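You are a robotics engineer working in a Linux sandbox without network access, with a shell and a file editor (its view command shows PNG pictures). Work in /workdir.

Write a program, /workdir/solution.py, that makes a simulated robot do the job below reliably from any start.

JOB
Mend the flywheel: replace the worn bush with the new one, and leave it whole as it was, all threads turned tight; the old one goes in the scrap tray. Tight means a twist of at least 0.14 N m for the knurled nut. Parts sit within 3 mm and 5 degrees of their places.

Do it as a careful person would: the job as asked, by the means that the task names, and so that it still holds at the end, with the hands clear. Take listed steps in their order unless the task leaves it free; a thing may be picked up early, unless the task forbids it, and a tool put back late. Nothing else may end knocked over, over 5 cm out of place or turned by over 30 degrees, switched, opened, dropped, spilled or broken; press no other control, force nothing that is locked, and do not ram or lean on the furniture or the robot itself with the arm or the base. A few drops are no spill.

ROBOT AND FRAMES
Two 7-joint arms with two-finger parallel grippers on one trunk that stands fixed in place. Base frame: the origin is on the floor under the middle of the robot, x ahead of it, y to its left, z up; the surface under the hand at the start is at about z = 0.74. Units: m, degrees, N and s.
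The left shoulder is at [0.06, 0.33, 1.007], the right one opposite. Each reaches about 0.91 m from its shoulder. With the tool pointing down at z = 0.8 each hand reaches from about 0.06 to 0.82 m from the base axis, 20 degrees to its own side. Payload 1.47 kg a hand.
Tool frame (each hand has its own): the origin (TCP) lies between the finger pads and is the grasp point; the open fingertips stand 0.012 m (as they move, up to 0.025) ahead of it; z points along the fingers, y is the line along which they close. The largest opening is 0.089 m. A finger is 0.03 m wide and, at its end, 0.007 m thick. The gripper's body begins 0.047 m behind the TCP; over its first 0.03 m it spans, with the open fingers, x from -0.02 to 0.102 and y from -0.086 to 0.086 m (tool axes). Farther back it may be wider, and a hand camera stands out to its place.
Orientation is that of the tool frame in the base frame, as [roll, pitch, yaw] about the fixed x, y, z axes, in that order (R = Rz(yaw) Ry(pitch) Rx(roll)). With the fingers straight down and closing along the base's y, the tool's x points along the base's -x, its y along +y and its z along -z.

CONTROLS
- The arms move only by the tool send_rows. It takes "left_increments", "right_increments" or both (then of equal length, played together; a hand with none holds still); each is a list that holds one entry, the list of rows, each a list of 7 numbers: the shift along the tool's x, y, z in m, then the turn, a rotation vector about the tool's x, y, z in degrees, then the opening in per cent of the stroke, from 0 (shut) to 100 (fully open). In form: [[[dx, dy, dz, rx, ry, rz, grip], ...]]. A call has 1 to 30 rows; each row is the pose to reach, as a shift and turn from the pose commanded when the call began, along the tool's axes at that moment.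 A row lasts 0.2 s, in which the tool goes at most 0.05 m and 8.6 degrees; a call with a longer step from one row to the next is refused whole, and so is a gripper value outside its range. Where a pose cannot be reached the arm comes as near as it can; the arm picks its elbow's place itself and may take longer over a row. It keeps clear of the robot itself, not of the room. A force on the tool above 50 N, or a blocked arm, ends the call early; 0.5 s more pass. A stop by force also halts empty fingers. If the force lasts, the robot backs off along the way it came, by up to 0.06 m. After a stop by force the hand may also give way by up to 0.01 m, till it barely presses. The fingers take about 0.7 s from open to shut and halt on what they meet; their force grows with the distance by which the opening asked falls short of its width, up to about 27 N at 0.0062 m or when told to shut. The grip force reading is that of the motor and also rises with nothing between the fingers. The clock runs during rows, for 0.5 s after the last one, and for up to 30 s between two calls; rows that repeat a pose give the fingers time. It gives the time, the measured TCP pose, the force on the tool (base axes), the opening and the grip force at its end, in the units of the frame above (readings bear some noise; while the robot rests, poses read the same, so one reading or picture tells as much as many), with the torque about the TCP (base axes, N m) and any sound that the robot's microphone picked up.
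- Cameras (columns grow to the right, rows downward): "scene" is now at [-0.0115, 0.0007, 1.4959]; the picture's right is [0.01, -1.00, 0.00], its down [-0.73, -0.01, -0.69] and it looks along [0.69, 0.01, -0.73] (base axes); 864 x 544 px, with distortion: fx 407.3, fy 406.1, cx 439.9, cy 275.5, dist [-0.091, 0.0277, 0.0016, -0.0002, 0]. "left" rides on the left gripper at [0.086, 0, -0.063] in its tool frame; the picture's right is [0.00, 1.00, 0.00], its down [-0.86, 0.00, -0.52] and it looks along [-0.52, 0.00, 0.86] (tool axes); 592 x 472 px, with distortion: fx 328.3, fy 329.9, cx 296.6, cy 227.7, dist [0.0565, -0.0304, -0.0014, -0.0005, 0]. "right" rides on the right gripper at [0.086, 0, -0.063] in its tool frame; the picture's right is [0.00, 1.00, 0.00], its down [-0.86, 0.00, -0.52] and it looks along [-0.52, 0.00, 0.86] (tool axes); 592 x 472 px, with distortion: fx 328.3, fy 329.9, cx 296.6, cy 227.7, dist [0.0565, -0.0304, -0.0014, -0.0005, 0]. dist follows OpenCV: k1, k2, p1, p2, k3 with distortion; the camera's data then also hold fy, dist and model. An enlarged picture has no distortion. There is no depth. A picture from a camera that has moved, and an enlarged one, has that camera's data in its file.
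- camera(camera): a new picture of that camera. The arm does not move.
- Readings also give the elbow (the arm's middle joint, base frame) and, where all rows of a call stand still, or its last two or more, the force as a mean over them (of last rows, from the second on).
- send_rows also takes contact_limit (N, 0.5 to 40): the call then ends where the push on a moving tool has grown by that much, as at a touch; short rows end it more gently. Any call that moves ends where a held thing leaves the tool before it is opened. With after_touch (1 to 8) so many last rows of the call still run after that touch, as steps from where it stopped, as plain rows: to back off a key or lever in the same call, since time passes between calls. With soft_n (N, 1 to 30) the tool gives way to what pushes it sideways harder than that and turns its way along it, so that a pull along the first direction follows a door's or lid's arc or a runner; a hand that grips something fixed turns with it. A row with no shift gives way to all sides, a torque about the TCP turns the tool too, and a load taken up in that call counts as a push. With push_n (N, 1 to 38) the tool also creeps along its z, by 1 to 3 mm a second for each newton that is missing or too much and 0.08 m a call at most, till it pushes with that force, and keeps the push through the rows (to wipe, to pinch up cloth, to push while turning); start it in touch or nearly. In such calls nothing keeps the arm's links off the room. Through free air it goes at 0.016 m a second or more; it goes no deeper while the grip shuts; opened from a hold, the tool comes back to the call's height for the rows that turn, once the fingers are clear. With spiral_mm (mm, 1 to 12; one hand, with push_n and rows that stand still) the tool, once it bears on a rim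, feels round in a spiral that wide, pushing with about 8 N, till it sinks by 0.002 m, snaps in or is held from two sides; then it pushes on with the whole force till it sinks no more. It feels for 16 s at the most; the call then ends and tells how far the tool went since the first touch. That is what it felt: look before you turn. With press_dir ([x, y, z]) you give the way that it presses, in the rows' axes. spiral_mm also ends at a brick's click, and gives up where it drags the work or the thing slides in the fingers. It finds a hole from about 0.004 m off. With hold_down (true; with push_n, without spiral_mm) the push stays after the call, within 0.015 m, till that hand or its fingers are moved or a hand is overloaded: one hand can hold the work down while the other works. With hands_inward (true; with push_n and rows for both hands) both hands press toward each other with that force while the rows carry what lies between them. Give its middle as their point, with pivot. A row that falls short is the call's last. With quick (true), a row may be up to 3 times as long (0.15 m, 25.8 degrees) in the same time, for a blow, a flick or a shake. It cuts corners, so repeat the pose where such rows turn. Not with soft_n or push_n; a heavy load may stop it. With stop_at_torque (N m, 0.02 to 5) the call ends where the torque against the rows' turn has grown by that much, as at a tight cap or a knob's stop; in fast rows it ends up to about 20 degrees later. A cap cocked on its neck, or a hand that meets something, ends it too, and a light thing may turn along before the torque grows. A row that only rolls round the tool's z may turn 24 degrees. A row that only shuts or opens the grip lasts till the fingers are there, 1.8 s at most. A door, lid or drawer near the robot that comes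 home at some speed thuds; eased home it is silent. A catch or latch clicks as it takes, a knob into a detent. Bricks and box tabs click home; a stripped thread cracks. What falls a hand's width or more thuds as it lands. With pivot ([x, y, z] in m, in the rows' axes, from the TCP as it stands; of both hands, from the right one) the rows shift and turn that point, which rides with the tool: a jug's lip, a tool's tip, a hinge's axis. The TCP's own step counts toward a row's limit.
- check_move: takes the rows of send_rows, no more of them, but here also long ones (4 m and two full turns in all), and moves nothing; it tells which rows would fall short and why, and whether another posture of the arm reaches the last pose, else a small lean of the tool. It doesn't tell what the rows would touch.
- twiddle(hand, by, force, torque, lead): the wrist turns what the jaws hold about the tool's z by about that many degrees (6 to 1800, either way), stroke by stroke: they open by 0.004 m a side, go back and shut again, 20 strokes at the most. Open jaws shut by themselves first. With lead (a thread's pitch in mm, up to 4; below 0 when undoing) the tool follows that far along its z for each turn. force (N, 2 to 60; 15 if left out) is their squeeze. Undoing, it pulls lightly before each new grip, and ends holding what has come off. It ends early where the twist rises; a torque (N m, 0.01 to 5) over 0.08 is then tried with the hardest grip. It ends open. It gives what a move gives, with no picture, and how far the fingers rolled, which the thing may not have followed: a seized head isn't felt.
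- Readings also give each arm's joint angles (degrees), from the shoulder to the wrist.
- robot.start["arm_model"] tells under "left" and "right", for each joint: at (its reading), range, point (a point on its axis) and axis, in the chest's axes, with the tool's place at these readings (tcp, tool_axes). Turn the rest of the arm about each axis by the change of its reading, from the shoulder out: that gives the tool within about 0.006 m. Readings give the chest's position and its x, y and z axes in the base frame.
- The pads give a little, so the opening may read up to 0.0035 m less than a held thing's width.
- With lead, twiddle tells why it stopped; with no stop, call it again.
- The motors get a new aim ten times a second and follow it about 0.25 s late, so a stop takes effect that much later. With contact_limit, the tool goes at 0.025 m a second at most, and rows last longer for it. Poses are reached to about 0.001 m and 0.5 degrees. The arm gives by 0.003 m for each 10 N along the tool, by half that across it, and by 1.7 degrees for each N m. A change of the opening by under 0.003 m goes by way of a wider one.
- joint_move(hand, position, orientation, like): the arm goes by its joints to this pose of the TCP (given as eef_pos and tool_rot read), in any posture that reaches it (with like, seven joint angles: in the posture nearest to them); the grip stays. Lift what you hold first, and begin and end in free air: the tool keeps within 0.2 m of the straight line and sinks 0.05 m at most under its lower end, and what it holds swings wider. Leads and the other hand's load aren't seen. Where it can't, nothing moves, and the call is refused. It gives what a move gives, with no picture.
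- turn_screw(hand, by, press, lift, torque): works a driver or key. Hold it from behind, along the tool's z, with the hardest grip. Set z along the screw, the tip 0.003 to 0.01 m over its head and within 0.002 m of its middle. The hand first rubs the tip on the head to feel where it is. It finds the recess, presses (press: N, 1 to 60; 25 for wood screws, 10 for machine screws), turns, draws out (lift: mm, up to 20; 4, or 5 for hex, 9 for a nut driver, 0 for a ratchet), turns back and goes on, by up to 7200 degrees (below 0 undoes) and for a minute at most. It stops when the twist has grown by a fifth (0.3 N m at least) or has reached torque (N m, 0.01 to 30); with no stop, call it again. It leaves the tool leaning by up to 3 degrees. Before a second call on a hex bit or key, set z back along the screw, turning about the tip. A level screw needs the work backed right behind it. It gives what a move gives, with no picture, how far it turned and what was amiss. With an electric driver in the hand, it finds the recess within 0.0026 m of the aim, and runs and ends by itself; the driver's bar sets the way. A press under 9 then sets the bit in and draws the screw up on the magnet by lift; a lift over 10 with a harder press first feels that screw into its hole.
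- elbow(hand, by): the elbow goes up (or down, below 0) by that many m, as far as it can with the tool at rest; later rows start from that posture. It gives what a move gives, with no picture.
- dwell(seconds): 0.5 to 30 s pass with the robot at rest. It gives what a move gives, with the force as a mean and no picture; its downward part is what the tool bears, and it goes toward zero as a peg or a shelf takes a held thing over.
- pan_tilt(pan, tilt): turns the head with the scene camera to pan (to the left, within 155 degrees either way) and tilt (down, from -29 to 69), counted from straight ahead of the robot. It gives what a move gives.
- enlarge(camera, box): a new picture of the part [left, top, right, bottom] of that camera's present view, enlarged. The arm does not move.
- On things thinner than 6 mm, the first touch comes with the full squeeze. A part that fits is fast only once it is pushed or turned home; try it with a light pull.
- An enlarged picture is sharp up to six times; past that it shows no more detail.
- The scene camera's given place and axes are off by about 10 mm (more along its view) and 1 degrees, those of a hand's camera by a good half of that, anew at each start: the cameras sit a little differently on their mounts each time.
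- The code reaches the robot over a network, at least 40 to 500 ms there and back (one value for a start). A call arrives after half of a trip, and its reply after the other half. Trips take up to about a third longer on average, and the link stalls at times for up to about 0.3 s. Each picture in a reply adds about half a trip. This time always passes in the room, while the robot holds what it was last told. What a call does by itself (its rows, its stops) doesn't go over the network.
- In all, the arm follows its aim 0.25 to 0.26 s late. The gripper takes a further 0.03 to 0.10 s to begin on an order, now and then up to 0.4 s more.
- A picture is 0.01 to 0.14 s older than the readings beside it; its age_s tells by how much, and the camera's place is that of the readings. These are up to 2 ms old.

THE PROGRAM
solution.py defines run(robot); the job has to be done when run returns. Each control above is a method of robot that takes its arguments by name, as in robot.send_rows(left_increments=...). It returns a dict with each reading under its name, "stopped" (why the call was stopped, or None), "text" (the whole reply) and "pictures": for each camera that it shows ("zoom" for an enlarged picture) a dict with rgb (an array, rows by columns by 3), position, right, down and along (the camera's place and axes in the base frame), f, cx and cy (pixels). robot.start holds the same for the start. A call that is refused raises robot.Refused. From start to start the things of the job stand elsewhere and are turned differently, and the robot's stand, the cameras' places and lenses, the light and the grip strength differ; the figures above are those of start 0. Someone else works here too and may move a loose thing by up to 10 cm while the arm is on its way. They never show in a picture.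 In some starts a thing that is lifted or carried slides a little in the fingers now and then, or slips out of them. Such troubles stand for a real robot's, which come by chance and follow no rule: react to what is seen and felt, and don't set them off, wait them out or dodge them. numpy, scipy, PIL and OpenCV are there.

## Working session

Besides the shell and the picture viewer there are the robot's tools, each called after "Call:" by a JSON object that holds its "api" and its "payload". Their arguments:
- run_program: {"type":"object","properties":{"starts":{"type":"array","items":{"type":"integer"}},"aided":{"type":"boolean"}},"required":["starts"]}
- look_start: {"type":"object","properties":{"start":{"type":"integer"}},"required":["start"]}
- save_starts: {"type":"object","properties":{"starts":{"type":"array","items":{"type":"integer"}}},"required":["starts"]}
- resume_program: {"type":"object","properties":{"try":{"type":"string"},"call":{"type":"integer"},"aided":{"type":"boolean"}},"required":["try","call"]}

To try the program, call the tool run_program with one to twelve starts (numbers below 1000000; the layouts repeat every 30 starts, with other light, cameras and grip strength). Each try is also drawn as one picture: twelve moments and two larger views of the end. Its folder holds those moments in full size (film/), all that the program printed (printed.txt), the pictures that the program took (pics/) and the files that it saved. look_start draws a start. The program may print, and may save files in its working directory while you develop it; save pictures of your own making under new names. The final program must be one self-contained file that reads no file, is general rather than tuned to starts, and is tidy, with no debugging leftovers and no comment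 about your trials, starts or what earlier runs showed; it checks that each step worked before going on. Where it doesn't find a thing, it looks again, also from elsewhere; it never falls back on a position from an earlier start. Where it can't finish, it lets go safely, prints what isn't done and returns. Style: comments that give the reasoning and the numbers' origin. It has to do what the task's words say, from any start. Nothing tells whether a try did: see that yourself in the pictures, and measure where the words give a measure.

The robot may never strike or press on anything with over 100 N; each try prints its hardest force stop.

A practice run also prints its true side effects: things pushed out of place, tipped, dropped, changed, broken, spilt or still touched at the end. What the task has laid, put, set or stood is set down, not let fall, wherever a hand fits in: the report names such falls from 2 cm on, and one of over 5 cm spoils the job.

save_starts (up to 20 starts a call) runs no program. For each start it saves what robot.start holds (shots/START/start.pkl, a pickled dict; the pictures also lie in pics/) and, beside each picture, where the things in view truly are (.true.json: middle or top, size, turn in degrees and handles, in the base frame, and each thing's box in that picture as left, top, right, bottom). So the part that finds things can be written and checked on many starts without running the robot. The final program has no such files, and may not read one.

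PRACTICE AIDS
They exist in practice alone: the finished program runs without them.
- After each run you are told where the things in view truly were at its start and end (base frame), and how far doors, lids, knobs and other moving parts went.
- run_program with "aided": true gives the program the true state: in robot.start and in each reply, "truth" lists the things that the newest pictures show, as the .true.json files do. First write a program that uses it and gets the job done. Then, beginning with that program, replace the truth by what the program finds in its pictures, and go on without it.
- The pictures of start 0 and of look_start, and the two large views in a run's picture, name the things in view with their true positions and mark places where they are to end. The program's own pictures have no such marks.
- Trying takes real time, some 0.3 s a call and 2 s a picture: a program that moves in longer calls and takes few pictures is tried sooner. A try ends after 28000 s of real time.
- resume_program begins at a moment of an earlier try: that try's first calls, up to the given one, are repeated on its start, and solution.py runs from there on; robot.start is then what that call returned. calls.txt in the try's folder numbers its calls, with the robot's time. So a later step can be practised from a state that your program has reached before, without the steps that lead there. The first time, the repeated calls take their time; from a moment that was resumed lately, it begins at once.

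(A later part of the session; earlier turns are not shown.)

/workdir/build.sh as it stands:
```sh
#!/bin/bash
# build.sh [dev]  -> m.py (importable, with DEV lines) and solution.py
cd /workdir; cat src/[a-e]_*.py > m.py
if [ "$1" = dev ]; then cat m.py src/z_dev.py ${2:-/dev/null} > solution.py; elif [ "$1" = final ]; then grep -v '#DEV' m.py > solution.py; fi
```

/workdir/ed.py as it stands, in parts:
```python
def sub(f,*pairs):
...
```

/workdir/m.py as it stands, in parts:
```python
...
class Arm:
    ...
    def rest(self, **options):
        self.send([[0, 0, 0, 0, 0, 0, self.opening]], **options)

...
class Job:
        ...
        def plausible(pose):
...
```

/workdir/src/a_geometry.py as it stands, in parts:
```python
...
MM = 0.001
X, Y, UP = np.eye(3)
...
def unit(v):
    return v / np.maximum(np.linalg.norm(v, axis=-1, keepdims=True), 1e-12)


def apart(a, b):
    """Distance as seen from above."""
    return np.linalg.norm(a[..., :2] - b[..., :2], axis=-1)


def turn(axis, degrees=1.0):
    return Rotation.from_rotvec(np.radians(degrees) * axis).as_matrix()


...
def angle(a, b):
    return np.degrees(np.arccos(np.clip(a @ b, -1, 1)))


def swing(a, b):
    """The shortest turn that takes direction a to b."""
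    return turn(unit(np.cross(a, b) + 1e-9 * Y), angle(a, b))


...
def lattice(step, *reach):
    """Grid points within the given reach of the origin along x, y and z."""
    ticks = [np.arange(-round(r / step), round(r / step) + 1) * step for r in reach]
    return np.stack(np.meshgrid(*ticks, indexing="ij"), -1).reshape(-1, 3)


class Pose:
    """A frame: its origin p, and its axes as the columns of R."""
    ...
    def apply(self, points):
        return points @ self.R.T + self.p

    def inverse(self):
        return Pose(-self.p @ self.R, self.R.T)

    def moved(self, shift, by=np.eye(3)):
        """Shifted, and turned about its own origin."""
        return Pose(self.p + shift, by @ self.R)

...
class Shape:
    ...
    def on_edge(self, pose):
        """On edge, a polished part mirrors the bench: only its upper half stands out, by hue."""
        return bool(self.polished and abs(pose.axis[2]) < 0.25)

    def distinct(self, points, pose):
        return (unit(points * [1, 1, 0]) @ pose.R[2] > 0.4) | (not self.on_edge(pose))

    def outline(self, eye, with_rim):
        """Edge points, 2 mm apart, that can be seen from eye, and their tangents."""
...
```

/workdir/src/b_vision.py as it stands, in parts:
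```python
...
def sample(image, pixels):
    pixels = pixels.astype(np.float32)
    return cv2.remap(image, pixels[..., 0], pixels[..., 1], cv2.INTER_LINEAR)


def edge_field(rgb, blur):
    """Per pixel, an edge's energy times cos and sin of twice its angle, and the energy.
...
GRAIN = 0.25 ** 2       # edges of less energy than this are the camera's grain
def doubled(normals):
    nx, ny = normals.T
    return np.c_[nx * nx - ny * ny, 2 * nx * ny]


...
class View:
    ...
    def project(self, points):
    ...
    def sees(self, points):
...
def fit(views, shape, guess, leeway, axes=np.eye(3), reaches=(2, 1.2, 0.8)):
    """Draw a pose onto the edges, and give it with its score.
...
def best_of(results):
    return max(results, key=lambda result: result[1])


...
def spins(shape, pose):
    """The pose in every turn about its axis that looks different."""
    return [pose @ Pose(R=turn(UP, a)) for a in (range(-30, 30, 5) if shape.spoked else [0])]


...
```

```bash
cd /workdir && sed -n 401,760p src/e_job.py
```

```text
                later = min([c for c, _ in self.placings(part, hold, spot, chart)], default=np.inf)
                options += [(grip_cost + later, tool, gap) for grip_cost, tool, gap in grips]
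        return self.choose(options)

    # ---- handling the parts

    def pick_up(self, part, spot):
        arm = self.arm
        if part is self.nut and part.on_spindle and part.pose.axis[2] > 0.99:
            self.unscrew()
        else:
            # A loose part has to be seen to stay put under the waiting hand.
            for _ in range(5):
                tool, gap = self.plan_grip(part, spot)
                arm.set_fingers(gap)
                part.failed.append(tool)        # till it has worked
                # In the plane of the pads, so that they pass the part by.
                above = tool.moved(0.05 * unit(UP - tool.R[2, 1] * tool.R[:, 1]))
                self.travel(above)
                if part.on_spindle:
                    break
                before = part.middle()
                if self.confirm(part) < 0.003:
                    tool = tool.moved(part.middle() - before)
                    break
                part.failed.pop()
            else:
                raise Setback("it does not keep still")
            near = tool.moved(0.1 * (above.p - tool.p))
            if arm.probe(near, 0.004, 8) or (arm.probe(tool, 0.0015, 5) and arm.pose.p[2] > tool.p[2] + 0.002):
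                raise Setback("the fingers met something")
            arm.grip(part.width)
            part.failed.clear()
        self.held, self.hold = part, arm.pose.inverse() @ part.pose
        self.hold.p[1] -= self.hold.apply(part.level * UP)[1]       # the pads centre it
        part.on_spindle = part.seated = False
        self.lift()

    def drag_clear(self, part):
        """Where the fingers find no room beside a part, drag it out with their tips on its top."""
        arm, chart, body = self.arm, self.chart(part), part.pose.apply(part.shape.body)
        top = body[body[:, 2] > body[:, 2].max() - MM].mean(0)
        way = min(circle(0.035, 0, 24), key=lambda way: sum(
            chart.crowding(body + share * way + 0.003 * UP) for share in (0.3, 0.6, 1)) + apart(top + way, SHOULDER))
        outward = unit((top - SHOULDER) * [1, 1, 0])
        tools = [tool_pose(top - fingertip(0) * pointing, roll, pointing) for roll in range(30, 331, 15)
                 for pointing in (unit(lean * outward - UP) for lean in (0, 0.3, 0.6))]
        tool, = self.choose(rated(tools, hand_points(0), chart))
        arm.set_fingers(0)
        self.travel(tool.moved(0.03 * UP))
        if arm.probe(tool.moved(-0.004 * UP), 0.002, 3):
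            arm.follow(arm.route(arm.pose.moved(way), 0.003), push_n=5, soft_n=15)

    def lift(self):
        """Lift the held part off its support, and off the spindle if it is on that."""
        part, arm = self.held, self.arm
        pose, height = arm.pose @ self.hold, 0.02
        if apart(pose.p, self.stand.p) < part.shape.radius:
            height = max(height, self.bench + STAND.height + HEADROOM - pose.apply(part.shape.body)[:, 2].min())
        top = arm.pose.p[2] + height
        # The wheel, by far the heaviest part, weighs 6.5 N.
        if all(arm.probe(arm.pose.at_height(top), 0.005, 16 if part is self.wheel else 8) for _ in range(3)):
            raise Setback("it is caught on something")

    def release(self):
        part, arm = self.held, self.arm
        part.pose, self.held = arm.pose @ self.hold, None
        arm.set_fingers(part.width + 0.016)
        self.rise(0.055)

    def carry_over(self, spot):
        """Bring the held part above a spot; give the tool pose that sets it down."""
        tool, = self.choose(self.placings(self.held, self.hold, spot, self.chart()))
        self.travel(tool.moved(0.03 * UP))
        return tool

    def set_down(self, tool, level):
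        """Lower the held part till it bears, and let go; False if it meets something first."""
        part, arm = self.held, self.arm
        if arm.probe(tool.moved(0.01 * UP), 0.004, 4):
            self.rise(0.02)
            self.check_hold()
            return False
        if not arm.probe(tool.moved(-0.012 * UP), 0.0012, 6 if part is self.wheel else 3):
            raise Setback("nothing bore it")
        self.note("down", (arm.pose.p - tool.p).round(4), arm.force)  #DEV
        self.release()
        if angle(part.pose.axis, UP) < 45:
            part.pose = Pose([*part.middle()[:2], level], swing(part.pose.axis, UP) @ part.pose.R)
        self.confirm(part)
        return True

    def park(self, part):
        if not self.held:
            self.pick_up(part, self.parking_spot(part))
        for _ in range(4):
            spot = self.parking_spot(part)
            tool = self.carry_over(spot)
            # The new bush or the tray may have been put there meanwhile.
            view, there = self.glance(), apart(Chart.GRID, spot) < part.shape.radius + 0.025
            taken = sum(view.shows(colour, Chart.GRID[there][None] + (self.bench + 0.004) * UP).sum()
                        for colour in (["red"] if part is self.new else ["red", "brass"]))
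            self.note("taken", taken * Chart.CELL ** 2 * 1e4)  #DEV
            if taken * Chart.CELL ** 2 < PATCH and self.set_down(tool, self.bench):
                return
            self.ground[there] = self.bench + BUSH.height
        raise Setback("there is no bare bench to park it on")

    def scrap(self, part):
        # With the wheel off, the head camera sees behind the stand too.
        for sideways in (0, 0.2, -0.2):
            self.survey(self.overview(sideways))
            if self.tray:
                break
        else:
            raise GiveUp("the scrap tray was not found")
        self.pick_up(part, self.tray.apply(TRAY_FLOOR * UP))
        for _ in range(5):
            # The tray is loose: it has to be seen to stay put under the bush.
            tool = self.carry_over(self.tray.apply(TRAY_FLOOR * UP))
            before, self.tray = self.tray, find_tray(self.glance(), self.tray.p, 0.2)
            self.note("tray", before.p, self.tray and self.tray.p, find_tray.share, self.robot.truth.get("scrap tray", {}).get("centre"))  #DEV
            if not self.tray:
                raise Setback("the tray is not where it was")
            if apart(self.tray.p, before.p) < 0.008 and self.set_down(tool, self.bench + TRAY_FLOOR):
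                return
        raise Setback("it found no rest in the tray")

    def inspect(self, part):
        """See at the end that the worn bush is still there, with the tray's red round it."""
        self.arm.set_fingers(0.089)
        around = circle(0.026, 0, 24) + [*part.middle()[:2], self.bench + TRAY_FLOOR]
        for roll in (30, 120, 230):     # the flywheel may be in the way
            view = self.look_at(part.middle(), roll, 0.1)
            _, score = fit([view], BUSH, part.pose, UPRIGHT)
            self.note("inspect", score, view.shows("red", around).mean())  #DEV
            if score > SEEN and view.shows("red", around).mean() > 0.4:
                self.inspected = True
                return
        self.tray = None
        raise Setback("it is no longer seen in the tray")

    def fit_on(self, part):
        arm, seat = self.arm, self.seat_of(part)
        if part is self.nut:
            seat = seat.moved(THREAD * UP)
        self.pick_up(part, self.parking_spot(part))
        clear = (self.bench + STAND.height + 0.006 - seat.p[2]) * UP
        # Only the bush is long enough to go on with the tool leaning. Any other
        # part that is held aslant is set down, to be gripped anew.
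        most = 25 if part is self.new else 6
        if angle(self.hold.axis, -UP) > most:
            return self.park(part)
        # The six spokes look the same every 60 degrees.
        tools = [seat @ Pose(R=turn(UP, a)) @ self.hold.inverse()
                 for a in range(0, 360, 60 if part is self.wheel else 10)]
        tool, = self.choose(rated(tools, hand_points(part.width + 0.016), self.chart()))
        seat = tool @ self.hold
        self.travel(tool.moved(clear))
        self.check_hold()
        if angle(self.hold.axis, -UP) > most:
            return self.park(part)
        arm.align((seat @ self.hold.inverse()).moved(clear))
        self.slide_on(seat)
        if part is self.nut:
            self.screw_down()
        self.release()
        part.on_spindle = True
        self.check_seat(part)

    def slide_on(self, seat):
        """Lower the held part down the spindle.

        At each touch the hand gives way, which centres the part a little. Where that
        gains nothing, the part bears on a shoulder, or it has slid in the fingers.
        """
        arm, part = self.arm, self.held
        feel_round = functools.partial(arm.rest, push_n=10, spiral_mm=4)
        remedies = [feel_round, self.check_hold, feel_round]
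        # On top of the spindle's tip the nut is only 2 mm above the thread's start.
        home = seat.p[2] + (1.1 if part is self.nut else 2.5) * MM
        while (arm.pose @ self.hold).p[2] > home:
            before, tool = arm.pose.p, seat @ self.hold.inverse()
            arm.probe(Pose([*before[:2], tool.p[2] - 0.003], tool.R), 0.002, 8 if part is self.wheel else 5)
            self.note("slide", ((arm.pose.p - tool.p) * 1000).round(1))  #DEV
            if (arm.pose @ self.hold).p[2] > home and arm.pose.p[2] > before[2] - MM:
                if not remedies:
                    raise Setback("it would not go down the spindle")
                remedies.pop()()

    def check_seat(self, part):
        """The task's measure: within 3 mm and 5 degrees. The spindle itself centres the part."""
        seat = self.seat_of(part)
        pose, score = locate(self.glance(), part.shape, [seat], lattice(MM, MM, MM, 0.02), [0.2, 0.2, 9, 5, 5, 5])
        self.note("seat", part, pose, score, ((pose.p - seat.p) * 1000).round(1), turn_vector(pose.R @ seat.R.T).round(1))  #DEV
        if (score < SEEN - 0.1 or pose.p[2] > seat.p[2] + 3 * MM or angle(pose.axis, UP) > 5
                or part is self.wheel and angle(pose.R[:, 0], seat.R[:, 0]) > 4):
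            raise Setback("it is not seen in its seat")
        part.pose, part.seated = seat, True

    # ---- the nut

    def regrip_nut(self, roll):
        """Let go of the nut, wind the wrist to that roll, and grip again."""
        arm, nut = self.arm, self.nut
        arm.set_fingers(nut.width + 0.016)
        arm.roll(roll - roll_of(arm.pose))
        tool = tool_pose(nut.pose.p + (nut.level - nut.depth + fingertip(nut.width)) * UP, roll)
        arm.move(tool, 0.006)
        arm.grip(nut.width)

    def turn_nut(self, degrees, **options):
        """Turn it clockwise, following the thread; tell whether the twist ended that."""
        arm, start = self.arm, roll_of(self.arm.pose)
        stopped = arm.roll(degrees, PITCH * degrees / 360, **options)
        self.nut.pose = self.nut.pose.moved(-PITCH * (roll_of(arm.pose) - start) / 360 * UP)
        self.note("turned", round(roll_of(arm.pose) - start), stopped, arm.twist, arm.force, round((self.nut.pose.p[2] - self.seat_of(self.nut).p[2]) * 1000, 2))  #DEV
        return stopped

    def unscrew(self):
        """Undo the nut stroke by stroke, till it follows a light pull."""
        arm, nut = self.arm, self.nut
        nut.pose, nut.seated = Pose([*self.stand.p[:2], nut.pose.p[2]]), False
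        self.travel(tool_pose(nut.pose.p + 0.055 * UP, ROLL_TO))
        for _ in range(14):     # the thread is about eight strokes long
            self.regrip_nut(ROLL_TO)
            self.turn_nut(ROLL_FROM - ROLL_TO)
            start = arm.pose
            if not arm.probe(start.moved(0.005 * UP), MM, 4):
                nut.pose = nut.pose.moved(arm.pose.p - start.p)
                return
            arm.move(start)
        raise GiveUp("the nut does not come off")

    def screw_down(self):
        """Run the nut down its thread, and tighten it in small steps by the wrist's torque."""
        arm, nut = self.arm, self.nut
        seat = self.seat_of(nut)
        nut.pose = seat.moved(THREAD * UP)
        for _ in range(12):
            near = nut.pose.p[2] - seat.p[2] < 2 * MM
            if self.turn_nut(ROLL_TO - roll_of(arm.pose), step=11 if near else 24, stop_at_torque=TIGHT):
                break
            nut.pose.p[2] = max(nut.pose.p[2], seat.p[2])
            self.regrip_nut(ROLL_FROM)
        else:
            raise Setback("the thread does not take")
        # That stop comes late and springs back, so it proves nothing.
        self.regrip_nut(120)
        twist = 0
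        for _ in range(30):     # the pads may first roll over a ridge of the knurl
            self.turn_nut(3)
            twist = max(twist, self.mean_twist())
            self.note("twist", twist)  #DEV
            if twist > FIRM:
                break
        if twist < (TIGHT + FIRM) / 2:
            raise Setback("it does not get tight")
        self.hold = arm.pose.inverse() @ seat

    def mean_twist(self):
        """One reading is good to 0.03 N m, so four are averaged where it matters."""
        readings = [self.arm.twist]
        while len(readings) < 4 and np.mean(readings) > TIGHT:
            self.arm.rest()
            readings.append(self.arm.twist)
        return np.mean(readings)

    # ---- the order of work

    def next_step(self):
        """What to do next, and with which part, as things stand; None when all is done."""
        wanted = self.parts[1:]
        stack = [part for part in self.parts if part.on_spindle]
        strays = [part for part in self.parts if self.strayed(part) and not (part.covered or part.lost)]
        if strays:
            return self.park, strays[-1]
        if stack and (stack != wanted[:len(stack)] or not stack[-1].seated
                      or any(part.covered for part in self.parts)):
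            return self.scrap if stack[-1] is self.worn else self.park, stack[-1]
        if not self.scrapped():
            return self.scrap, self.worn
        if stack != wanted:
            return self.fit_on, wanted[len(stack)]
        return None if self.inspected else (self.inspect, self.worn)

    def let_go(self):
        """Lower what is held till it bears, open the fingers and draw them back."""
        arm = self.arm
        if arm.load:
            with contextlib.suppress(Setback):
                arm.probe(arm.pose.at_height(self.bench), 0.002, 5)
        if self.held:
            self.held.pose, self.held = arm.pose @ self.hold, None
        if arm.opening == 0:
            arm.set_fingers(arm.gap + 0.016)
        with contextlib.suppress(Setback):
            self.rise(0.06)

    def recover(self, part, setback):
        """Get the hand empty and clear, and doubt where the part is."""
        print(f"{part.name}: {setback}")
        if self.held and self.arm.load:
            with contextlib.suppress(Setback):
                self.lift()
                return self.park(part)
        elif isinstance(setback, NoRoom) and not part.on_spindle:
            if self.wheel.on_spindle and part.middle()[2] < self.wheel.pose.p[2] and self.strayed(part):
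                part.covered = True
            else:
                with contextlib.suppress(Setback):
                    self.drag_clear(part)
        self.let_go()
        part.lost, part.on_spindle, part.seated = True, False, False

    def mend(self):
        withdraw_left_hand(self.robot)
        self.find_flywheel()
        for _ in range(30):     # nine steps, if nothing goes wrong
            for part in self.parts:
                part.covered &= self.wheel.on_spindle
                if part.lost and not part.covered and not self.search(part):
                    if not self.wheel.on_spindle:
                        raise GiveUp(f"the {part.name} was not found")
                    part.covered = True
            step = self.next_step()
            if not step:
                return
            action, part = step
            self.note("STEP", action.__name__, part.name)  #DEV
            try:
                action(part)
            except (Setback, self.robot.Refused) as setback:
                self.recover(part, setback)
        raise GiveUp("too many setbacks")

    def undone(self):
        missing = [f"the {part.name} is not in its seat" for part in self.parts[1:] if not part.seated]
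        return missing + ([] if self.scrapped() else ["the worn bush is not in the scrap tray"])


def run(robot):
    job = Job(robot)
    try:
        job.mend()
    except (GiveUp, Setback, robot.Refused) as reason:
        print(f"Stopped: {reason}.")
        job.let_go()
    with contextlib.suppress(Setback, robot.Refused):
        job.arm.stand_aside()
    print("Not done: " + "; ".join(job.undone()) + "." if job.undone() else "The flywheel is mended.")
```

```bash
cd /workdir && cat src/c_chart.py src/d_arm.py src/z_dev.py src/x_drop.py rv.py lg.sh ed.py
```

```text
# ---------------------------------------------------------- room for the hand

class Chart:
    """How high things stand on the bench, cell by cell."""

    CELL = 2.5 * MM
    GRID = (lattice(CELL, 0.5, 0.65, 0) + [0.6, -0.1, 0]).reshape(401, 521, 3)
    MARGINS = np.array([0, 5, 12.5, 25]) * MM
    PENALTIES = np.array([30, 5, 1.5, 0.5])     # for coming within each margin of a thing

    def __init__(self, ground, bodies):
        heights = ground.astype(np.float32)
        for body in bodies:
            np.maximum.at(heights, self.cells(body), body[:, 2])
        self.layers = np.array([self.widened(heights, margin) for margin in self.MARGINS])

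    @classmethod
    def cells(cls, points):
        index = np.round((points - cls.GRID[0, 0])[..., :2] / cls.CELL).astype(int)
        return tuple(np.moveaxis(np.clip(index, 0, np.array(cls.GRID.shape[:2]) - 1), -1, 0))

    @classmethod
    def widened(cls, heights, margin):
        size = 2 * round(margin / cls.CELL) + 1
        return cv2.dilate(heights, cv2.getStructuringElement(cv2.MORPH_ELLIPSE, (size, size)))

    @classmethod
    def depth_in(cls, mask):
        """For each cell, how far it is to the mask's border."""
        return cv2.distanceTransform(mask.astype(np.uint8), cv2.DIST_L2, 5) * cls.CELL

    def overlaps(self, points):
        """For each margin, how far the points would have to rise to be clear."""
        return np.max(self.layers[(slice(None), *self.cells(points))] - points[:, 2], 1)

    def crowding(self, points):
        return self.PENALTIES @ np.clip(self.overlaps(points) / (3 * MM), 0, 2)


def clutter_heights(view, bench, known):
    """Chart heights of whatever the head camera shows, but bench and the known points.

    A thing is no higher than where green shows behind it. That leaves the
    leaflets unbounded; they lean back, rising by 2 in 1 from their foot.
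    """
    explained = np.zeros(view.rgb.shape[:2], np.float32)
    columns, rows = view.project(known[view.sees(known)]).astype(int).T
    explained[rows, columns] = 1
    size = 2 * int(0.01 * view.scale(known[0])) + 1
    bare = np.maximum(view.colours["green"], cv2.dilate(explained, np.ones((size, size))))
    bare = cv2.morphologyEx(bare, cv2.MORPH_CLOSE, np.ones((5, 5)))
    covered = np.logical_and.accumulate(
        [sample(bare, view.project(Chart.GRID + (bench + h) * UP)) < 0.5
         for h in np.arange(0, 0.28, 0.02)])
    heights = np.minimum(0.02 * covered.sum(0), 0.04 + 2 * Chart.depth_in(covered[0]))
    # What is out of view is no place to park on, but no wall either.
    return bench + np.where(view.sees(Chart.GRID + bench * UP), heights, 0.02)


@functools.lru_cache
def hand_points(gap):
    """The hand's outside in the tool frame, at most 1 cm apart."""
    def box(*spans):
        ticks = [np.linspace(a, b, 2 + int((b - a) / 0.01)) for a, b in spans]
        points = np.stack(np.meshgrid(*ticks), -1).reshape(-1, 3)
        return points[np.any(points == np.array(spans)[:, 1], 1) | (points[:, 0] == spans[0][0])]

    face, tip = gap / 2, fingertip(gap)
    half = np.vstack([
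        box((-0.015, 0.015), (face, face + 0.008), (tip - 0.02, tip)),              # pad
        box((-0.015, 0.015), (face, face + 0.014), (tip - 0.035, tip - 0.02)),
        box((-0.012, 0.012), (face, face + 0.028), (-0.047, tip - 0.035)),          # knuckle
        box((-0.008, 0.008), (face, 0.055 + 0.5 * face), (-0.047, -0.028)),
        box((-0.02, 0.02), (0, 0.066 + 0.45 * face), (-0.09, -0.047)),              # body
        box((0.02, 0.105), (0, 0.018), (-0.09, -0.047)),                            # camera
        box((-0.05, 0.045), (0, 0.055), (-0.13, -0.08))])                           # wrist
    return np.vstack([half, half * [1, -1, 1]])


# ----------------------------------------------------------------------- arm

SHOULDER = np.array([0.06, -0.33, 1.007])
# The wrist's roll: 0 with the camera toward the shoulder, growing clockwise as
# seen from above. The last joint's stops lie 5 degrees either side of 0.
ROLL_FROM, ROLL_TO = 25, 335
LOSS = "left the tool"      # the robot also stops so after the fingers have shut on air


def tool_pose(point, roll, pointing=-UP):
    upright = turn(UP, heading(point - SHOULDER) - roll) @ np.diag([-1.0, 1, -1])
    return Pose(point, swing(-UP, pointing) @ upright)


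def roll_of(tool):
    camera_side = swing(tool.axis, -UP) @ tool.R[:, 0]
    return (heading(tool.p - SHOULDER) + 180 - heading(camera_side)) % 360


def spare_reach(tool):
    """Upper arm and forearm span 0.649 m, to 0.247 behind and 0.076 beside the TCP."""
    wrist = tool.inverse().apply(SHOULDER) + 0.247 * UP
    return 0.649 - np.hypot(np.hypot(*wrist[:2]) - 0.076, wrist[2])


def awkwardness(tool):
    """A pose's cost to the arm: 1 for each 15 degrees of lean, more near its limits."""
    lean = angle(tool.axis, -UP)
    if lean > 62:
        return np.inf
    spare = min(spare_reach(tool), spare_reach(tool.moved(0.06 * UP)))
    roll = roll_of(tool)
    if spare < 0.004 or not ROLL_FROM - 5 <= roll <= ROLL_TO + 5:
        return np.inf
    # Leaning to the side uses up some of the last joint's range.
    sideways = abs(90 - angle(tool.axis, unit(np.cross(UP, tool.p - SHOULDER))))
    cramped = max(0, abs(roll - 180) + 1.5 * sideways - 150)
    return lean / 15 + max(0, 0.02 - spare) * 50 + cramped / 10 + roll / 300


def rated(tools, points, chart, extra=0):
    """(cost, pose) for those tool poses that the arm can take."""
    costs = [awkwardness(tool) for tool in tools]
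    return [(extra + cost + chart.crowding(tool.apply(points)), tool)
            for cost, tool in zip(costs, tools) if cost < np.inf]


class Arm:
    """The right arm, with its newest readings."""

    def __init__(self, robot):
        self.robot = robot
        self.opening = 100
        self.load = None        # the width of what the fingers hold
        self.read(robot.start)

    def read(self, reply):
        self.pose = Pose(reply["right_eef_pos"], Rotation.from_euler(
            "xyz", reply["right_tool_rot"], degrees=True).as_matrix())
        self.gap, self.elbow = reply["right_finger_gap"], np.array(reply["right_elbow"])
        self.force = np.array(reply.get("right_mean force", reply["right_wrist_force"]))  #DEV
        self.twist = reply["right_moment"][2]

    def rows_to(self, poses):
        rows, last = [], np.zeros(3)
        for pose in poses:
            step = self.pose.inverse() @ pose
            vector = turn_vector(step.R)
            # Past half a turn, the vector has to keep its direction.
            last = vector - 360 * unit(vector) if np.linalg.norm(vector - last) > 180 else vector
            rows.append(np.r_[step.p, last, self.opening].tolist())
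        return rows

    def send(self, rows, may_fall_short=False, **options):
        """Play the rows; tell what ended them early, if that was to be expected."""
        reply = self.robot.send_rows(right_increments=[rows], **options)
        self.read(reply)
        stopped = reply["stopped"] or ""
        if self.load and self.gap < 0.7 * self.load:
            self.load = None
            raise Setback("it slipped out of the fingers")
        if "out of reach" in reply["text"] and not may_fall_short:
            raise Setback("the arm fell short")
        if self.load if LOSS in stopped else stopped and not options:
            raise Setback(stopped)
        return stopped

    def follow(self, poses, **options):
        """Pass through the poses; tell whether a limit among the options ended that."""
        while poses:
            stopped, done = self.send(self.rows_to(poses[:30]), **options), 30
            if LOSS in stopped:
                done = np.argmin([np.linalg.norm(np.c_[pose.p - self.pose.p, pose.R - self.pose.R])
                                  for pose in poses[:30]])
            elif stopped:
                return True
            poses = poses[done:]
        return False

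    def route(self, goal, step):
        """A straight way, on which the wrist never rolls across its stops."""
        start = self.pose
        rolls = np.array([roll_of(start), roll_of(goal)])
        swept = abs(heading(goal.p - SHOULDER) - heading(start.p - SHOULDER) - rolls[1] + rolls[0])
        count = max(np.linalg.norm(goal.p - start.p) / step,
                    (swept + 1.5 * angle(start.axis, goal.axis)) / 7)
        return [tool_pose(start.p + t * (goal.p - start.p), rolls @ [1 - t, t],
                          unit(start.axis + t * (goal.axis - start.axis)))
                for t in np.linspace(0, 1, 2 + int(count))[1:]]

    def move(self, goal, step=0.02):
        # Two more rows let the arm catch up with its aim.
        self.follow(self.route(goal, step) + [goal] * 2)

    def align(self, goal):
        """Move, and again until the pose reads right to 0.3 mm."""
        for _ in range(3):
            self.move(goal)
            if np.linalg.norm(self.pose.p - goal.p) < 0.3 * MM:
                return

    def probe(self, goal, step, newtons):
        """Move until something resists; tell whether something did."""
        return self.follow(self.route(goal, step) + [goal], contact_limit=newtons)

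    def roll(self, degrees, advance=0.0, step=24, **options):
        """Turn about the tool's axis, as far as the last joint allows."""
        shares = np.linspace(0, 1, 2 + int(abs(degrees) / step))[1:]
        return self.send([[0, 0, float(advance * s), 0, 0, float(degrees * s), self.opening]
                          for s in shares], may_fall_short=True, **options)

    def rest(self, **options):
        self.send([[0, 0, 0, 0, 0, 0, self.opening]], **options)

    def set_fingers(self, gap):
        self.load, self.opening = None, float(min(100, 100 * gap / 0.089))
        self.rest()
        self.rest()     # the gripper may begin 0.5 s late

    def grip(self, width):
        self.set_fingers(0)
        if abs(self.gap - width) > 3.5 * MM:
            raise Setback(f"the fingers closed to {self.gap / MM:.0f} mm, not {width / MM:.0f}")
        self.load = width

    def reaches(self, *poses):
        route = self.route(poses[0], 0.1)
        rows = self.rows_to(route[::1 + len(route) // 20] + list(poses))
        return "every row is in reach" in self.robot.check_move(right_increments=[rows])["text"]

    def raise_elbow(self):
        """The elbow drifts aside in time. Straight above the arm's line it gives the
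        longest reach and leaves the last joint its whole range."""
        for _ in range(10):
            if abs((self.elbow - SHOULDER) @ unit(np.cross(UP, self.pose.apply(-0.247 * UP) - SHOULDER))) < 0.05:
                return
            before = self.elbow
            self.read(self.robot.elbow(hand="right", by=0.3))
            if np.linalg.norm(self.elbow - before) < 0.003:
                return

    def stand_aside(self):
        """Out of the head camera's view, with the elbow up."""
        if self.pose.p[2] < 0.98:
            # A move by the joints may sag by 5 cm. Higher up, the reach is shorter.
            inward = unit((SHOULDER - self.pose.p) * [1, 1, 0])
            self.move(self.pose.moved((0.98 - self.pose.p[2]) * (UP + 0.3 * inward)))
        self.read(self.robot.joint_move(hand="right", position=[0.53, -0.52, 1.03],
                                        orientation=[180, 0, 98], like=[-22, 15, 0, 95, 0, 70, -120]))


def withdraw_left_hand(robot):
    """The left hand only has to clear the view and the right arm's way."""
    tool = Pose(robot.start["left_eef_pos"], Rotation.from_euler(
        "xyz", robot.start["left_tool_rot"], degrees=True).as_matrix())
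    shift = tool.inverse().apply(np.array([0.3, 0.5, 1.1]))
    shares = np.linspace(0, 1, 2 + int(np.linalg.norm(shift) / 0.04))[1:]
    robot.send_rows(left_increments=[[[*(s * shift).tolist(), 0, 0, 0, 100] for s in shares]])


# ======================= DEV WRAPPER (never in the final program) =======================
import pickle, time, traceback, builtins
np.set_printoptions(precision=4, suppress=True, linewidth=200, legacy='1.25') if int(np.__version__[0]) > 1 else np.set_printoptions(precision=4, suppress=True, linewidth=200)
NAMES = {'wheel': 'spoked wheel'}
class Spy:
    def __init__(s, robot):
        s.r = robot; s.start = robot.start if 'right' in robot.start.get('pictures',{}) else {**robot.dwell(seconds=0.5), 'pictures': robot.camera(camera='right')['pictures']}; s.Refused = robot.Refused; s.n = 0; s.t = 0; s.truth = {}; s.log = open('log.txt', 'w'); s.hook = None
    def say(s, *a): builtins.print(f'[{s.n} {s.t}]', *a, file=s.log); s.log.flush()
    def __getattr__(s, name):
        def call(**k):
            if s.hook: k = s.hook(name, k) or k
            try: o = getattr(s.r, name)(**k)
            except s.Refused as e: s.say('REFUSED', name, str(e)[:300]); raise
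            s.n += 1; s.t = o.get('t', s.t); s.last = o
            if 'right_joint angles' in o: s.q = [round(x) for x in o['right_joint angles']]
            if o.get('pictures'):
                pickle.dump(o, open(f'snap{s.n:03d}.pkl', 'wb')); s.truth = {t['name']: t for t in o.get('truth', [])}
            ex = [l[:200] for l in o['text'].split('\n') if l and not l.startswith(('left_', 'right_', 'chest', 'head', 't:', 'stops so far', 'right joints allow', 'left joints allow')) and 'as much as was asked' not in l and 'every row is in reach' not in l]
            if ex and name not in ('camera', 'enlarge', 'pan_tilt', 'elbow'): s.say('  !!', name, ex, s.q)
            return o
        return call
def _note(self, *a):
    a = list(a)
    if len(a) > 2 and isinstance(a[1], Part) and a[2] is not None:
        part, pose = a[1:3]; t = self.robot.truth.get(NAMES.get(part.name, part.name)); m = pose.apply(part.shape.middle)
        a[1:4] = [part.name, m.round(4), 'tilt %.1f' % angle(pose.axis, UP), 'q %.2f' % a[3]] + (['ERR', ((m - t['centre']) * 1000).round(1), 'true tilt', t['tilt']] if t else [])
    elif len(a) > 1 and isinstance(a[1], Part): a[1] = a[1].name
    self.robot.say(*a)
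Job.note = _note
EXTRA = None; SETUP = None
_run = run
def run(robot):
    global print
    spy = Spy(robot); t0 = time.process_time()
    def print(*a): builtins.print(*a); spy.say('PRINT', *a)
    try:
        if SETUP: SETUP(spy)
        if EXTRA: EXTRA(Job(spy))
        else: _run(spy)
        spy.say('DONE cpu', round(time.process_time() - t0))
    except BaseException as e:
        spy.say('FAIL', traceback.format_exc()); builtins.print('FAIL', repr(e))
DROPS=4; P=0.45; TILT=0.5; ONLY=None
_travel=Job.travel; _follow=Arm.follow; _st={}
def travel(self,goal):
    if 'rng' not in _st: _st['rng']=np.random.default_rng(int(abs(self.robot.start['right_eef_pos'][0])*1e4)+int(abs(self.robot.start['left_eef_pos'][1])*1e8)); _st['n']=0
    g=_st['rng']; a=self.arm
    if not(self.held and _st['n']<DROPS and (not ONLY or self.held.name in ONLY) and g.random()<P): return _travel(self,goal)
    def follow(poses,**o):
        del a.follow
        k=g.integers(1,len(poses)); a.follow(poses[:k],**o); t=0
        if g.random()<TILT:
            t=g.choice([-1,1])*(g.uniform(25,45) if self.held is not self.wheel else g.uniform(5,15)); up=a.pose.moved(0.02*UP); tl=up@Pose(R=turn(Y,t))
            if a.reaches(tl) and self.chart().overlaps(tl.apply(hand_points(0.06)))[1]<0: a.move(up); a.move(tl)
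            else: t=0
        _st['n']+=1; print('INJECT',self.held.name,a.pose.p.round(3),round(t))
        a.set_fingers(a.gap+0.008); a.move(a.pose.moved(0.03*UP))
        if t: a.move(up.moved(0.03*UP))
        a.set_fingers(0)
        raise Setback('it slipped (injected)')
    a.follow=follow
    _travel(self,goal)
Job.travel=travel
from tc import *
import re
def views(run,ns,gap=0.089):
    setrun(run); l=[l for l in open(f'runs/{run}/log.txt') if 'calibrated' in l][-1]
    x=np.array(re.findall(r'\[([^\]]*)\]',l)[1].split(),float); fix=Pose(x[:3]*MM,turn(x[3:6]))
    O=[pickle.load(open(f'runs/{run}/snap{n:03d}.pkl','rb')) for n in ns]
    return [mk(o,gap,fix) for o in O],O
def crop(v,p,im=None,h=45,s=300):
    u=v.project(np.array(p)); return cv2.resize(cv2.getRectSubPix(v.rgb if im is None else im,(2*h,2*h),tuple(u)),(s,s),interpolation=cv2.INTER_CUBIC)
def views2(run,base,ns,gap=0.089):
    views(base,[]); l=[l for l in open(f'runs/{base}/log.txt') if 'calibrated' in l][-1]
    x=np.array(re.findall(r'\[([^\]]*)\]',l)[1].split(),float); fix=Pose(x[:3]*MM,turn(x[3:6]))
    O=[pickle.load(open(f'runs/{run}/snap{n:03d}.pkl','rb')) for n in ns]
    return [mk(o,gap,fix) for o in O],O
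#!/bin/bash
# lg.sh run... : condensed log
for d in "$@"; do echo "== $d"; grep -E "PRINT|!!|FAIL|REFUSED|hunt|spiral|Error|DONE" $d/log.txt | grep -v "torque grew" | cut -c1-${W:-150}; done
def sub(f,*pairs):
    p='/workdir/src/'+{'a':'a_geometry','b':'b_vision','c':'c_chart','d':'d_arm','e':'e_job','z':'z_dev'}[f]+'.py'; s=open(p).read()
    for a,b in zip(pairs[::2],pairs[1::2]):
        if isinstance(a,tuple):
            assert s.count(a[0])==1,(s.count(a[0]),a[0]); i=s.index(a[0]); j=s.index(a[1],i) if a[1] else len(s); s=s[:i]+b+s[j:]
        else:
            assert s.count(a)==1,(s.count(a),a); s=s.replace(a,b)
    open(p,'w').write(s)
```

```bash
cd /workdir && cat > /tmp/e1.py <<'EOF'
from ed import sub
sub('a','abs(pose.axis[2]) < 0.25)','abs(pose.axis[2]) < 0.12)')
sub('b',('def hunches(view','def find_tray'),'''def attitudes(shape):
    """The ways that a part may lie, in groups that are best sought apart."""
    # Axis directions about 14 degrees apart, on a sunflower spiral.
    ways = [Pose(R=turn(UP, 137.5 * k) @ turn(Y, np.degrees(np.arccos(1 - k / 100)))) for k in range(201)]
    if shape.spoked:
        # A wheel can lean on the stand, but not stay on its rim.
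        return [[spin for way in ways if not -0.85 < way.axis[2] < 0.35 for spin in spins(shape, way)[::2]]]
    if shape.polished:
        return [[way for way in ways if not shape.on_edge(way)],
                [Pose(R=turn(UP, a) @ turn(Y, 90)) for a in range(0, 360, 6)]]
    return [ways]


def hunches(view, shape, around, ways):
    """Poses that would explain the edges within 0.12 m of a point, with their lines of sight.

    The picture is redrawn true to scale on planes across the line of sight, and
    the outline for each of the ways to lie is slid over them.
    """
    cell, eye = 1.25 * MM, view.camera.p
    distance = np.linalg.norm(around - eye)
    facing = swing(UP, unit(around - eye))
    half = int(np.hypot(shape.radius, shape.height / 2) * 1.15 / cell)
    side = 2 * (96 + half) + 1
    grid = lattice(cell, side // 2 * cell, side // 2 * cell, 0).reshape(side, side, 3)
    image, planes = cv2.blur(view.image(shape.on_edge(ways[0])), (3, 3)), []
    for share in (0.85, 0.95, 1.05, 1.17):
        points = Pose(eye + share * (around - eye), facing).apply(grid)
        field, seen = edge_field(sample(image, view.project(points)), 1.0), view.sees(points)[..., None]
        planes.append((points[half:, half:], field[..., :2] / (field[..., 2:] + GRAIN) * seen))
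    found = []
    for way in ways:
        centred = way.moved(-way.R @ shape.middle)
        local = Pose(R=facing.T) @ centred
        points, tangents = shape.outline(local.inverse().apply(-distance * UP), True)
        points, tangents = (each[shape.distinct(points, way)] for each in (points, tangents))
        at, ahead = (q[:, :2] * distance / (distance + q[:, 2:])
                     for q in (local.apply(points), local.apply(points + MM * tangents)))
        template = np.zeros((2 * half + 1, 2 * half + 1, 2), np.float32)
        np.add.at(template, tuple(np.clip(np.round(at / cell), -half, half).astype(int).T + half),
                  doubled(unit(ahead - at) * [1, -1]) / len(at))
        for places, field in planes:
            _, score, _, (column, row) = cv2.minMaxLoc(cv2.matchTemplate(field, template, cv2.TM_CCORR))
            found.append((centred.moved(places[row, column]), score))
    # Only the best few at any one place, so that a look-alike can't crowd out the rest.
    kept = []
    for pose, _ in sorted(found, key=lambda result: -result[1]):
        sight = unit(pose.apply(shape.middle) - eye)
        if len(kept) < 40 and sum(angle(sight, other) < 3 for _, other in kept) < 8:
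            kept.append((pose, sight))
    return kept


def hunt(views, shape, around, plausible):
    """The pose, lying any way, that all views bear out best, and its score."""
    fits = [(None, 0)]
    for ways in attitudes(shape):
        tried = []
        for view in views:
            for pose, sight in hunches(view, shape, around, ways):
                shifts = np.arange(-0.03, 0.03, 1.5 * MM)[:, None] * sight
                scores = sum(other.scores(shape, pose, shifts, 1.2 * MM) for other in views)
                tried.append((pose.moved(shifts[scores.argmax()]), scores.max()))
        guesses = [pose for pose, _ in sorted(tried, key=lambda result: -result[1]) if plausible(pose)][:12]
        # On edge, the nut's band looks the same whichever side the collar is on.
        reverse = Pose(shape.tubes[-1, 1:].sum() * UP, turn(X, 180))
        guesses += [pose @ reverse for pose in guesses if shape.on_edge(pose)][:3]
        for guess in guesses:
            pose, score = fit(views, shape, guess, [10] * 3 + [20] * 3, reaches=(4, 3, 2, 1.5, 1, 0.8))
            if plausible(pose):
                # Half an outline is matched by chance more easily than a whole one.
                fits.append((pose, score - 0.08 * shape.on_edge(pose)))
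    return best_of(fits)


''')
EOF
PYTHONPATH=. python /tmp/e1.py && ./build.sh && export OMP_NUM_THREADS=1 && (timeout 560 python th.py half nut,ring 'runs/02[26]_*' > /tmp/h1.txt 2>&1 & timeout 560 python th.py half nut,ring 'runs/028_*' > /tmp/h2.txt 2>&1; wait); cat /tmp/h1.txt /tmp/h2.txt
```

```text
022 0 105  nut d0.09 tt 180 OK  0.73 179 12s
022 0 112  nut d0.00 tt 180 OK  0.58 178 12s
022 0 133  nut d0.13 tt 0 OK  0.80 1 12s
022 0 140  nut d0.00 tt 0 OK  0.86 0 12s
022 8 105  nut d0.08 tt 0 OK  0.84 1 12s
022 8 112  nut d0.00 tt 0 OK  0.73 1 12s
026 101 128  nut d0.07 tt 180 OK  0.78 178 12s
026 101 135  nut d0.00 tt 180 OK  0.78 179 12s
026 101 427  nut d0.01 tt 90 OK  0.63 90 12s
026 101 439  nut d0.02 tt 90 OK  0.62 90 12s
026 101 448  nut d0.37 tt 90 no  0.31 20 11s
026 101 457  nut d0.15 tt 90 no  0.35 82 11s
026 101 466  nut d0.27 tt 90 no  0.40 68 12s
026 101 473  nut d0.38 tt 90 no  0.43 89 11s
026 101 523  nut d0.01 tt 90 OK  0.64 90 12s
026 101 535  nut d0.15 tt 90 no  0.34 62 11s
026 101 544  nut d0.27 tt 90 no  0.43 67 11s
026 101 551  nut d0.39 tt 90 no  0.44 91 11s
026 102 142 ring d0.01 tt 180 OK  0.85 1 11s
026 103 146  nut d0.02 tt 180 OK  0.61 178 11s
026 103 175  nut d0.00 tt 90 OK  0.55 90 12s
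026 103 187  nut d0.01 tt 90 OK  0.55 91 12s
026 103 196  nut d0.36 tt 90 no  0.24 98 11s
026 103 205  nut d0.16 tt 90 no  0.43 90 11s
026 103 214  nut d0.21 tt 90 no  0.40 64 12s
026 103 271  nut d0.01 tt 90 OK  0.57 90 11s
026 103 284  nut d0.25 tt 90 no  0.49 88 11s
026 103 293  nut d0.16 tt 90 no  0.26 156 11s
026 103 302  nut d0.21 tt 90 no  0.35 107 11s
026 104 150 ring d0.13 tt 0 no  0.45 84 10s
026 104 157 ring d0.04 tt 0 OK  0.53 1 10s
026 106 303 ring d0.01 tt 11 OK  0.76 10 11s
026 106 332 ring d0.01 tt 180 OK  0.68 1 10s
028 101 106  nut d0.04 tt 0 OK  0.90 0 12s
028 101 113  nut d0.00 tt 0 OK  0.88 0 12s
028 102 128 ring d0.03 tt 0 OK  0.88 1 11s
028 103 124  nut d0.07 tt 180 no  0.41 59 11s
028 103 131  nut d0.00 tt 180 OK  0.76 178 12s
028 112 273 ring d0.00 tt 0 OK  0.87 1 11s
028 112 305 ring d0.56 tt 0 no  0.52 117 11s
028 112 312 ring d0.57 tt 0 no  0.54 113 11s
028 112 327 ring d0.64 tt 0 no  0.44 116 11s
028 112 334 ring d0.68 tt 0 no  0.47 73 11s
028 112 346 ring d0.51 tt 0 no  0.50 77 11s
028 112 355 ring d0.63 tt 0 no  0.36 65 10s
028 112 362 ring d0.66 tt 0 no  0.43 78 11s
028 114 128 ring d0.02 tt 0 OK  0.89 2 11s
028 114 424 ring d0.01 tt 0 OK  0.69 1 11s
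028 114 473 ring d0.02 tt 90 no  0.40 109 10s
028 114 480 ring d0.07 tt 90 no  0.44 109 10s
028 114 508 ring d0.06 tt 90 OK  0.63 90 10s
028 114 520 ring d0.03 tt 90 no  0.46 113 11s
028 114 527 ring d0.07 tt 90 no  0.38 106 11s
028 114 536 ring d0.16 tt 90 no  0.60 78 11s
028 114 543 ring d0.24 tt 90 no  0.31 54 11s
```

```bash
cd /workdir && cat > /tmp/e1.py <<'EOF'
from ed import sub
sub('b','''                # Half an outline is matched by chance more easily than a whole one.
                fits.append((pose, score - 0.08 * shape.on_edge(pose)))
''','''                # From the side, a flat part is a few lines, which chance matches more easily.
                fits.append((pose, score - 0.08 * (shape.polished and abs(pose.axis[2]) < 0.6)))
''')
EOF
PYTHONPATH=. python /tmp/e1.py && ./build.sh && export OMP_NUM_THREADS=1 && (timeout 560 python th.py half wheel 'runs/02[2568]_*' > /tmp/h1.txt 2>&1 & timeout 560 python th.py half bush 'runs/02[2568]_*' > /tmp/h2.txt 2>&1; wait); cat /tmp/h1.txt /tmp/h2.txt
```

```text
022 0 175 heel d0.06 tt 0 no  0.18 63 27s
022 0 182 heel d0.00 tt 0 OK  0.61 0 26s
022 29 168 heel d0.06 tt 0 no  0.13 65 26s
022 29 175 heel d0.00 tt 0 OK  0.51 3 26s
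022 4 182 heel d0.05 tt 0 OK  0.65 0 25s
022 4 189 heel d0.00 tt 0 OK  0.62 0 25s
022 8 275 heel d0.00 tt 0 OK  0.65 0 27s
022 8 319 heel d0.00 tt 0 OK  0.66 0 27s
025 59 257 heel d0.01 tt 0 OK  0.59 0 25s
025 7 215 heel d0.07 tt 0 no  0.05 60 26s
025 7 222 heel d0.00 tt 0 OK  0.67 0 28s
026 102 342 heel d0.00 tt 8 OK  0.68 8 28s
026 103 263 heel d0.00 tt 0 OK  0.61 0 28s
026 104 219 heel d0.01 tt 3 OK  0.60 2 28s
026 104 248 heel d0.02 tt 16 no  0.07 57 27s
026 104 347 heel d0.00 tt 0 OK  0.63 0 28s
028 102 300 heel d0.00 tt 17 OK  0.68 17 28s
028 112 142 heel d0.00 tt 14 OK  0.64 14 32s
028 112 391 heel d0.00 tt 55 OK  0.60 56 33s
022 0 358 bush d0.00 tt 0 OK  0.58 0 8s
022 0 372 bush d0.00 tt 0 OK  0.58 0 8s
022 0 386 bush d0.00 tt 0 OK  0.59 0 8s
022 0 400 bush d0.00 tt 0 OK  0.59 0 8s
022 0 414 bush d0.00 tt 0 OK  0.60 0 7s
022 0 428 bush d0.00 tt 0 OK  0.60 0 7s
022 0 442 bush d0.00 tt 0 OK  0.59 0 7s
022 0 456 bush d0.00 tt 0 OK  0.58 0 7s
022 0 470 bush d0.00 tt 0 OK  0.58 0 7s
022 0 484 bush d0.00 tt 0 OK  0.60 0 7s
022 0 498 bush d0.00 tt 0 OK  0.59 0 8s
022 0 512 bush d0.00 tt 0 OK  0.60 0 7s
022 0 526 bush d0.00 tt 0 OK  0.58 0 7s
022 0 540 bush d0.00 tt 0 OK  0.59 0 7s
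022 0 554 bush d0.00 tt 0 OK  0.59 0 7s
022 0 568 bush d0.00 tt 0 OK  0.59 0 7s
022 0 582 bush d0.00 tt 0 OK  0.59 0 7s
022 0 596 bush d0.00 tt 0 OK  0.60 0 7s
022 0 610 bush d0.00 tt 0 OK  0.60 0 7s
022 0 624 bush d0.00 tt 0 OK  0.59 0 7s
022 13 27 bush d0.08 tt 0 OK  0.66 0 7s
022 13 34 bush d0.00 tt 0 OK  0.76 0 8s
022 13 161 bush d0.09 tt 0 OK  0.86 0 8s
022 13 168 bush d0.00 tt 0 OK  0.87 0 8s
022 13 196 bush d0.00 tt 0 OK  0.80 0 8s
022 8 183 bush d0.08 tt 0 OK  0.76 0 8s
022 8 190 bush d0.00 tt 0 OK  0.80 0 7s
025 5 197 bush d0.07 tt 0 OK  0.79 4 7s
025 5 204 bush d0.00 tt 0 OK  0.86 0 8s
026 101 209 bush d0.09 tt 0 OK  0.88 0 7s
026 101 216 bush d0.00 tt 0 OK  0.88 0 8s
026 101 246 bush d0.03 tt 0 OK  0.87 0 8s
026 101 275 bush d0.03 tt 0 OK  0.89 0 8s
026 101 303 bush d0.32 tt 0 no  0.00 None 8s
026 101 332 bush d0.01 tt 0 OK  0.80 0 8s
026 102 192 bush d0.07 tt 103 OK  0.67 104 8s
026 102 199 bush d0.00 tt 103 OK  0.69 103 8s
026 102 219 bush d0.00 tt 103 OK  0.51 96 8s
026 102 244 bush d0.00 tt 103 OK  0.68 102 8s
026 102 285 bush d0.02 tt 103 OK  0.62 102 8s
026 103 52 bush d0.08 tt 0 OK  0.60 4 8s
026 103 59 bush d0.00 tt 0 OK  0.73 1 8s
026 104 283 bush d0.00 tt 0 OK  0.81 0 8s
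026 106 178 bush d0.07 tt 103 OK  0.62 103 8s
026 106 185 bush d0.00 tt 103 OK  0.69 102 8s
026 106 219 bush d0.12 tt 0 OK  0.81 1 7s
026 106 226 bush d0.00 tt 0 OK  0.86 0 8s
026 110 187 bush d0.06 tt 103 OK  0.67 102 7s
026 110 194 bush d0.00 tt 103 OK  0.67 102 7s
026 110 207 bush d0.00 tt 103 OK  0.68 102 8s
026 110 220 bush d0.00 tt 103 OK  0.67 102 8s
026 110 233 bush d0.00 tt 103 OK  0.68 102 8s
026 110 246 bush d0.00 tt 103 OK  0.68 102 8s
026 110 259 bush d0.00 tt 103 OK  0.67 102 8s
026 110 272 bush d0.00 tt 103 OK  0.68 102 8s
026 110 285 bush d0.00 tt 103 OK  0.68 102 8s
026 110 298 bush d0.00 tt 103 OK  0.68 102 8s
026 110 311 bush d0.00 tt 103 OK  0.67 102 8s
026 110 324 bush d0.00 tt 103 OK  0.69 102 9s
026 110 337 bush d0.00 tt 103 OK  0.68 102 10s
026 110 350 bush d0.00 tt 103 OK  0.68 102 9s
026 110 363 bush d0.00 tt 103 OK  0.68 102 9s
026 110 376 bush d0.00 tt 103 OK  0.67 102 9s
026 110 389 bush d0.00 tt 103 OK  0.68 102 9s
026 110 402 bush d0.00 tt 103 OK  0.68 102 9s
026 110 415 bush d0.00 tt 103 OK  0.68 102 9s
```

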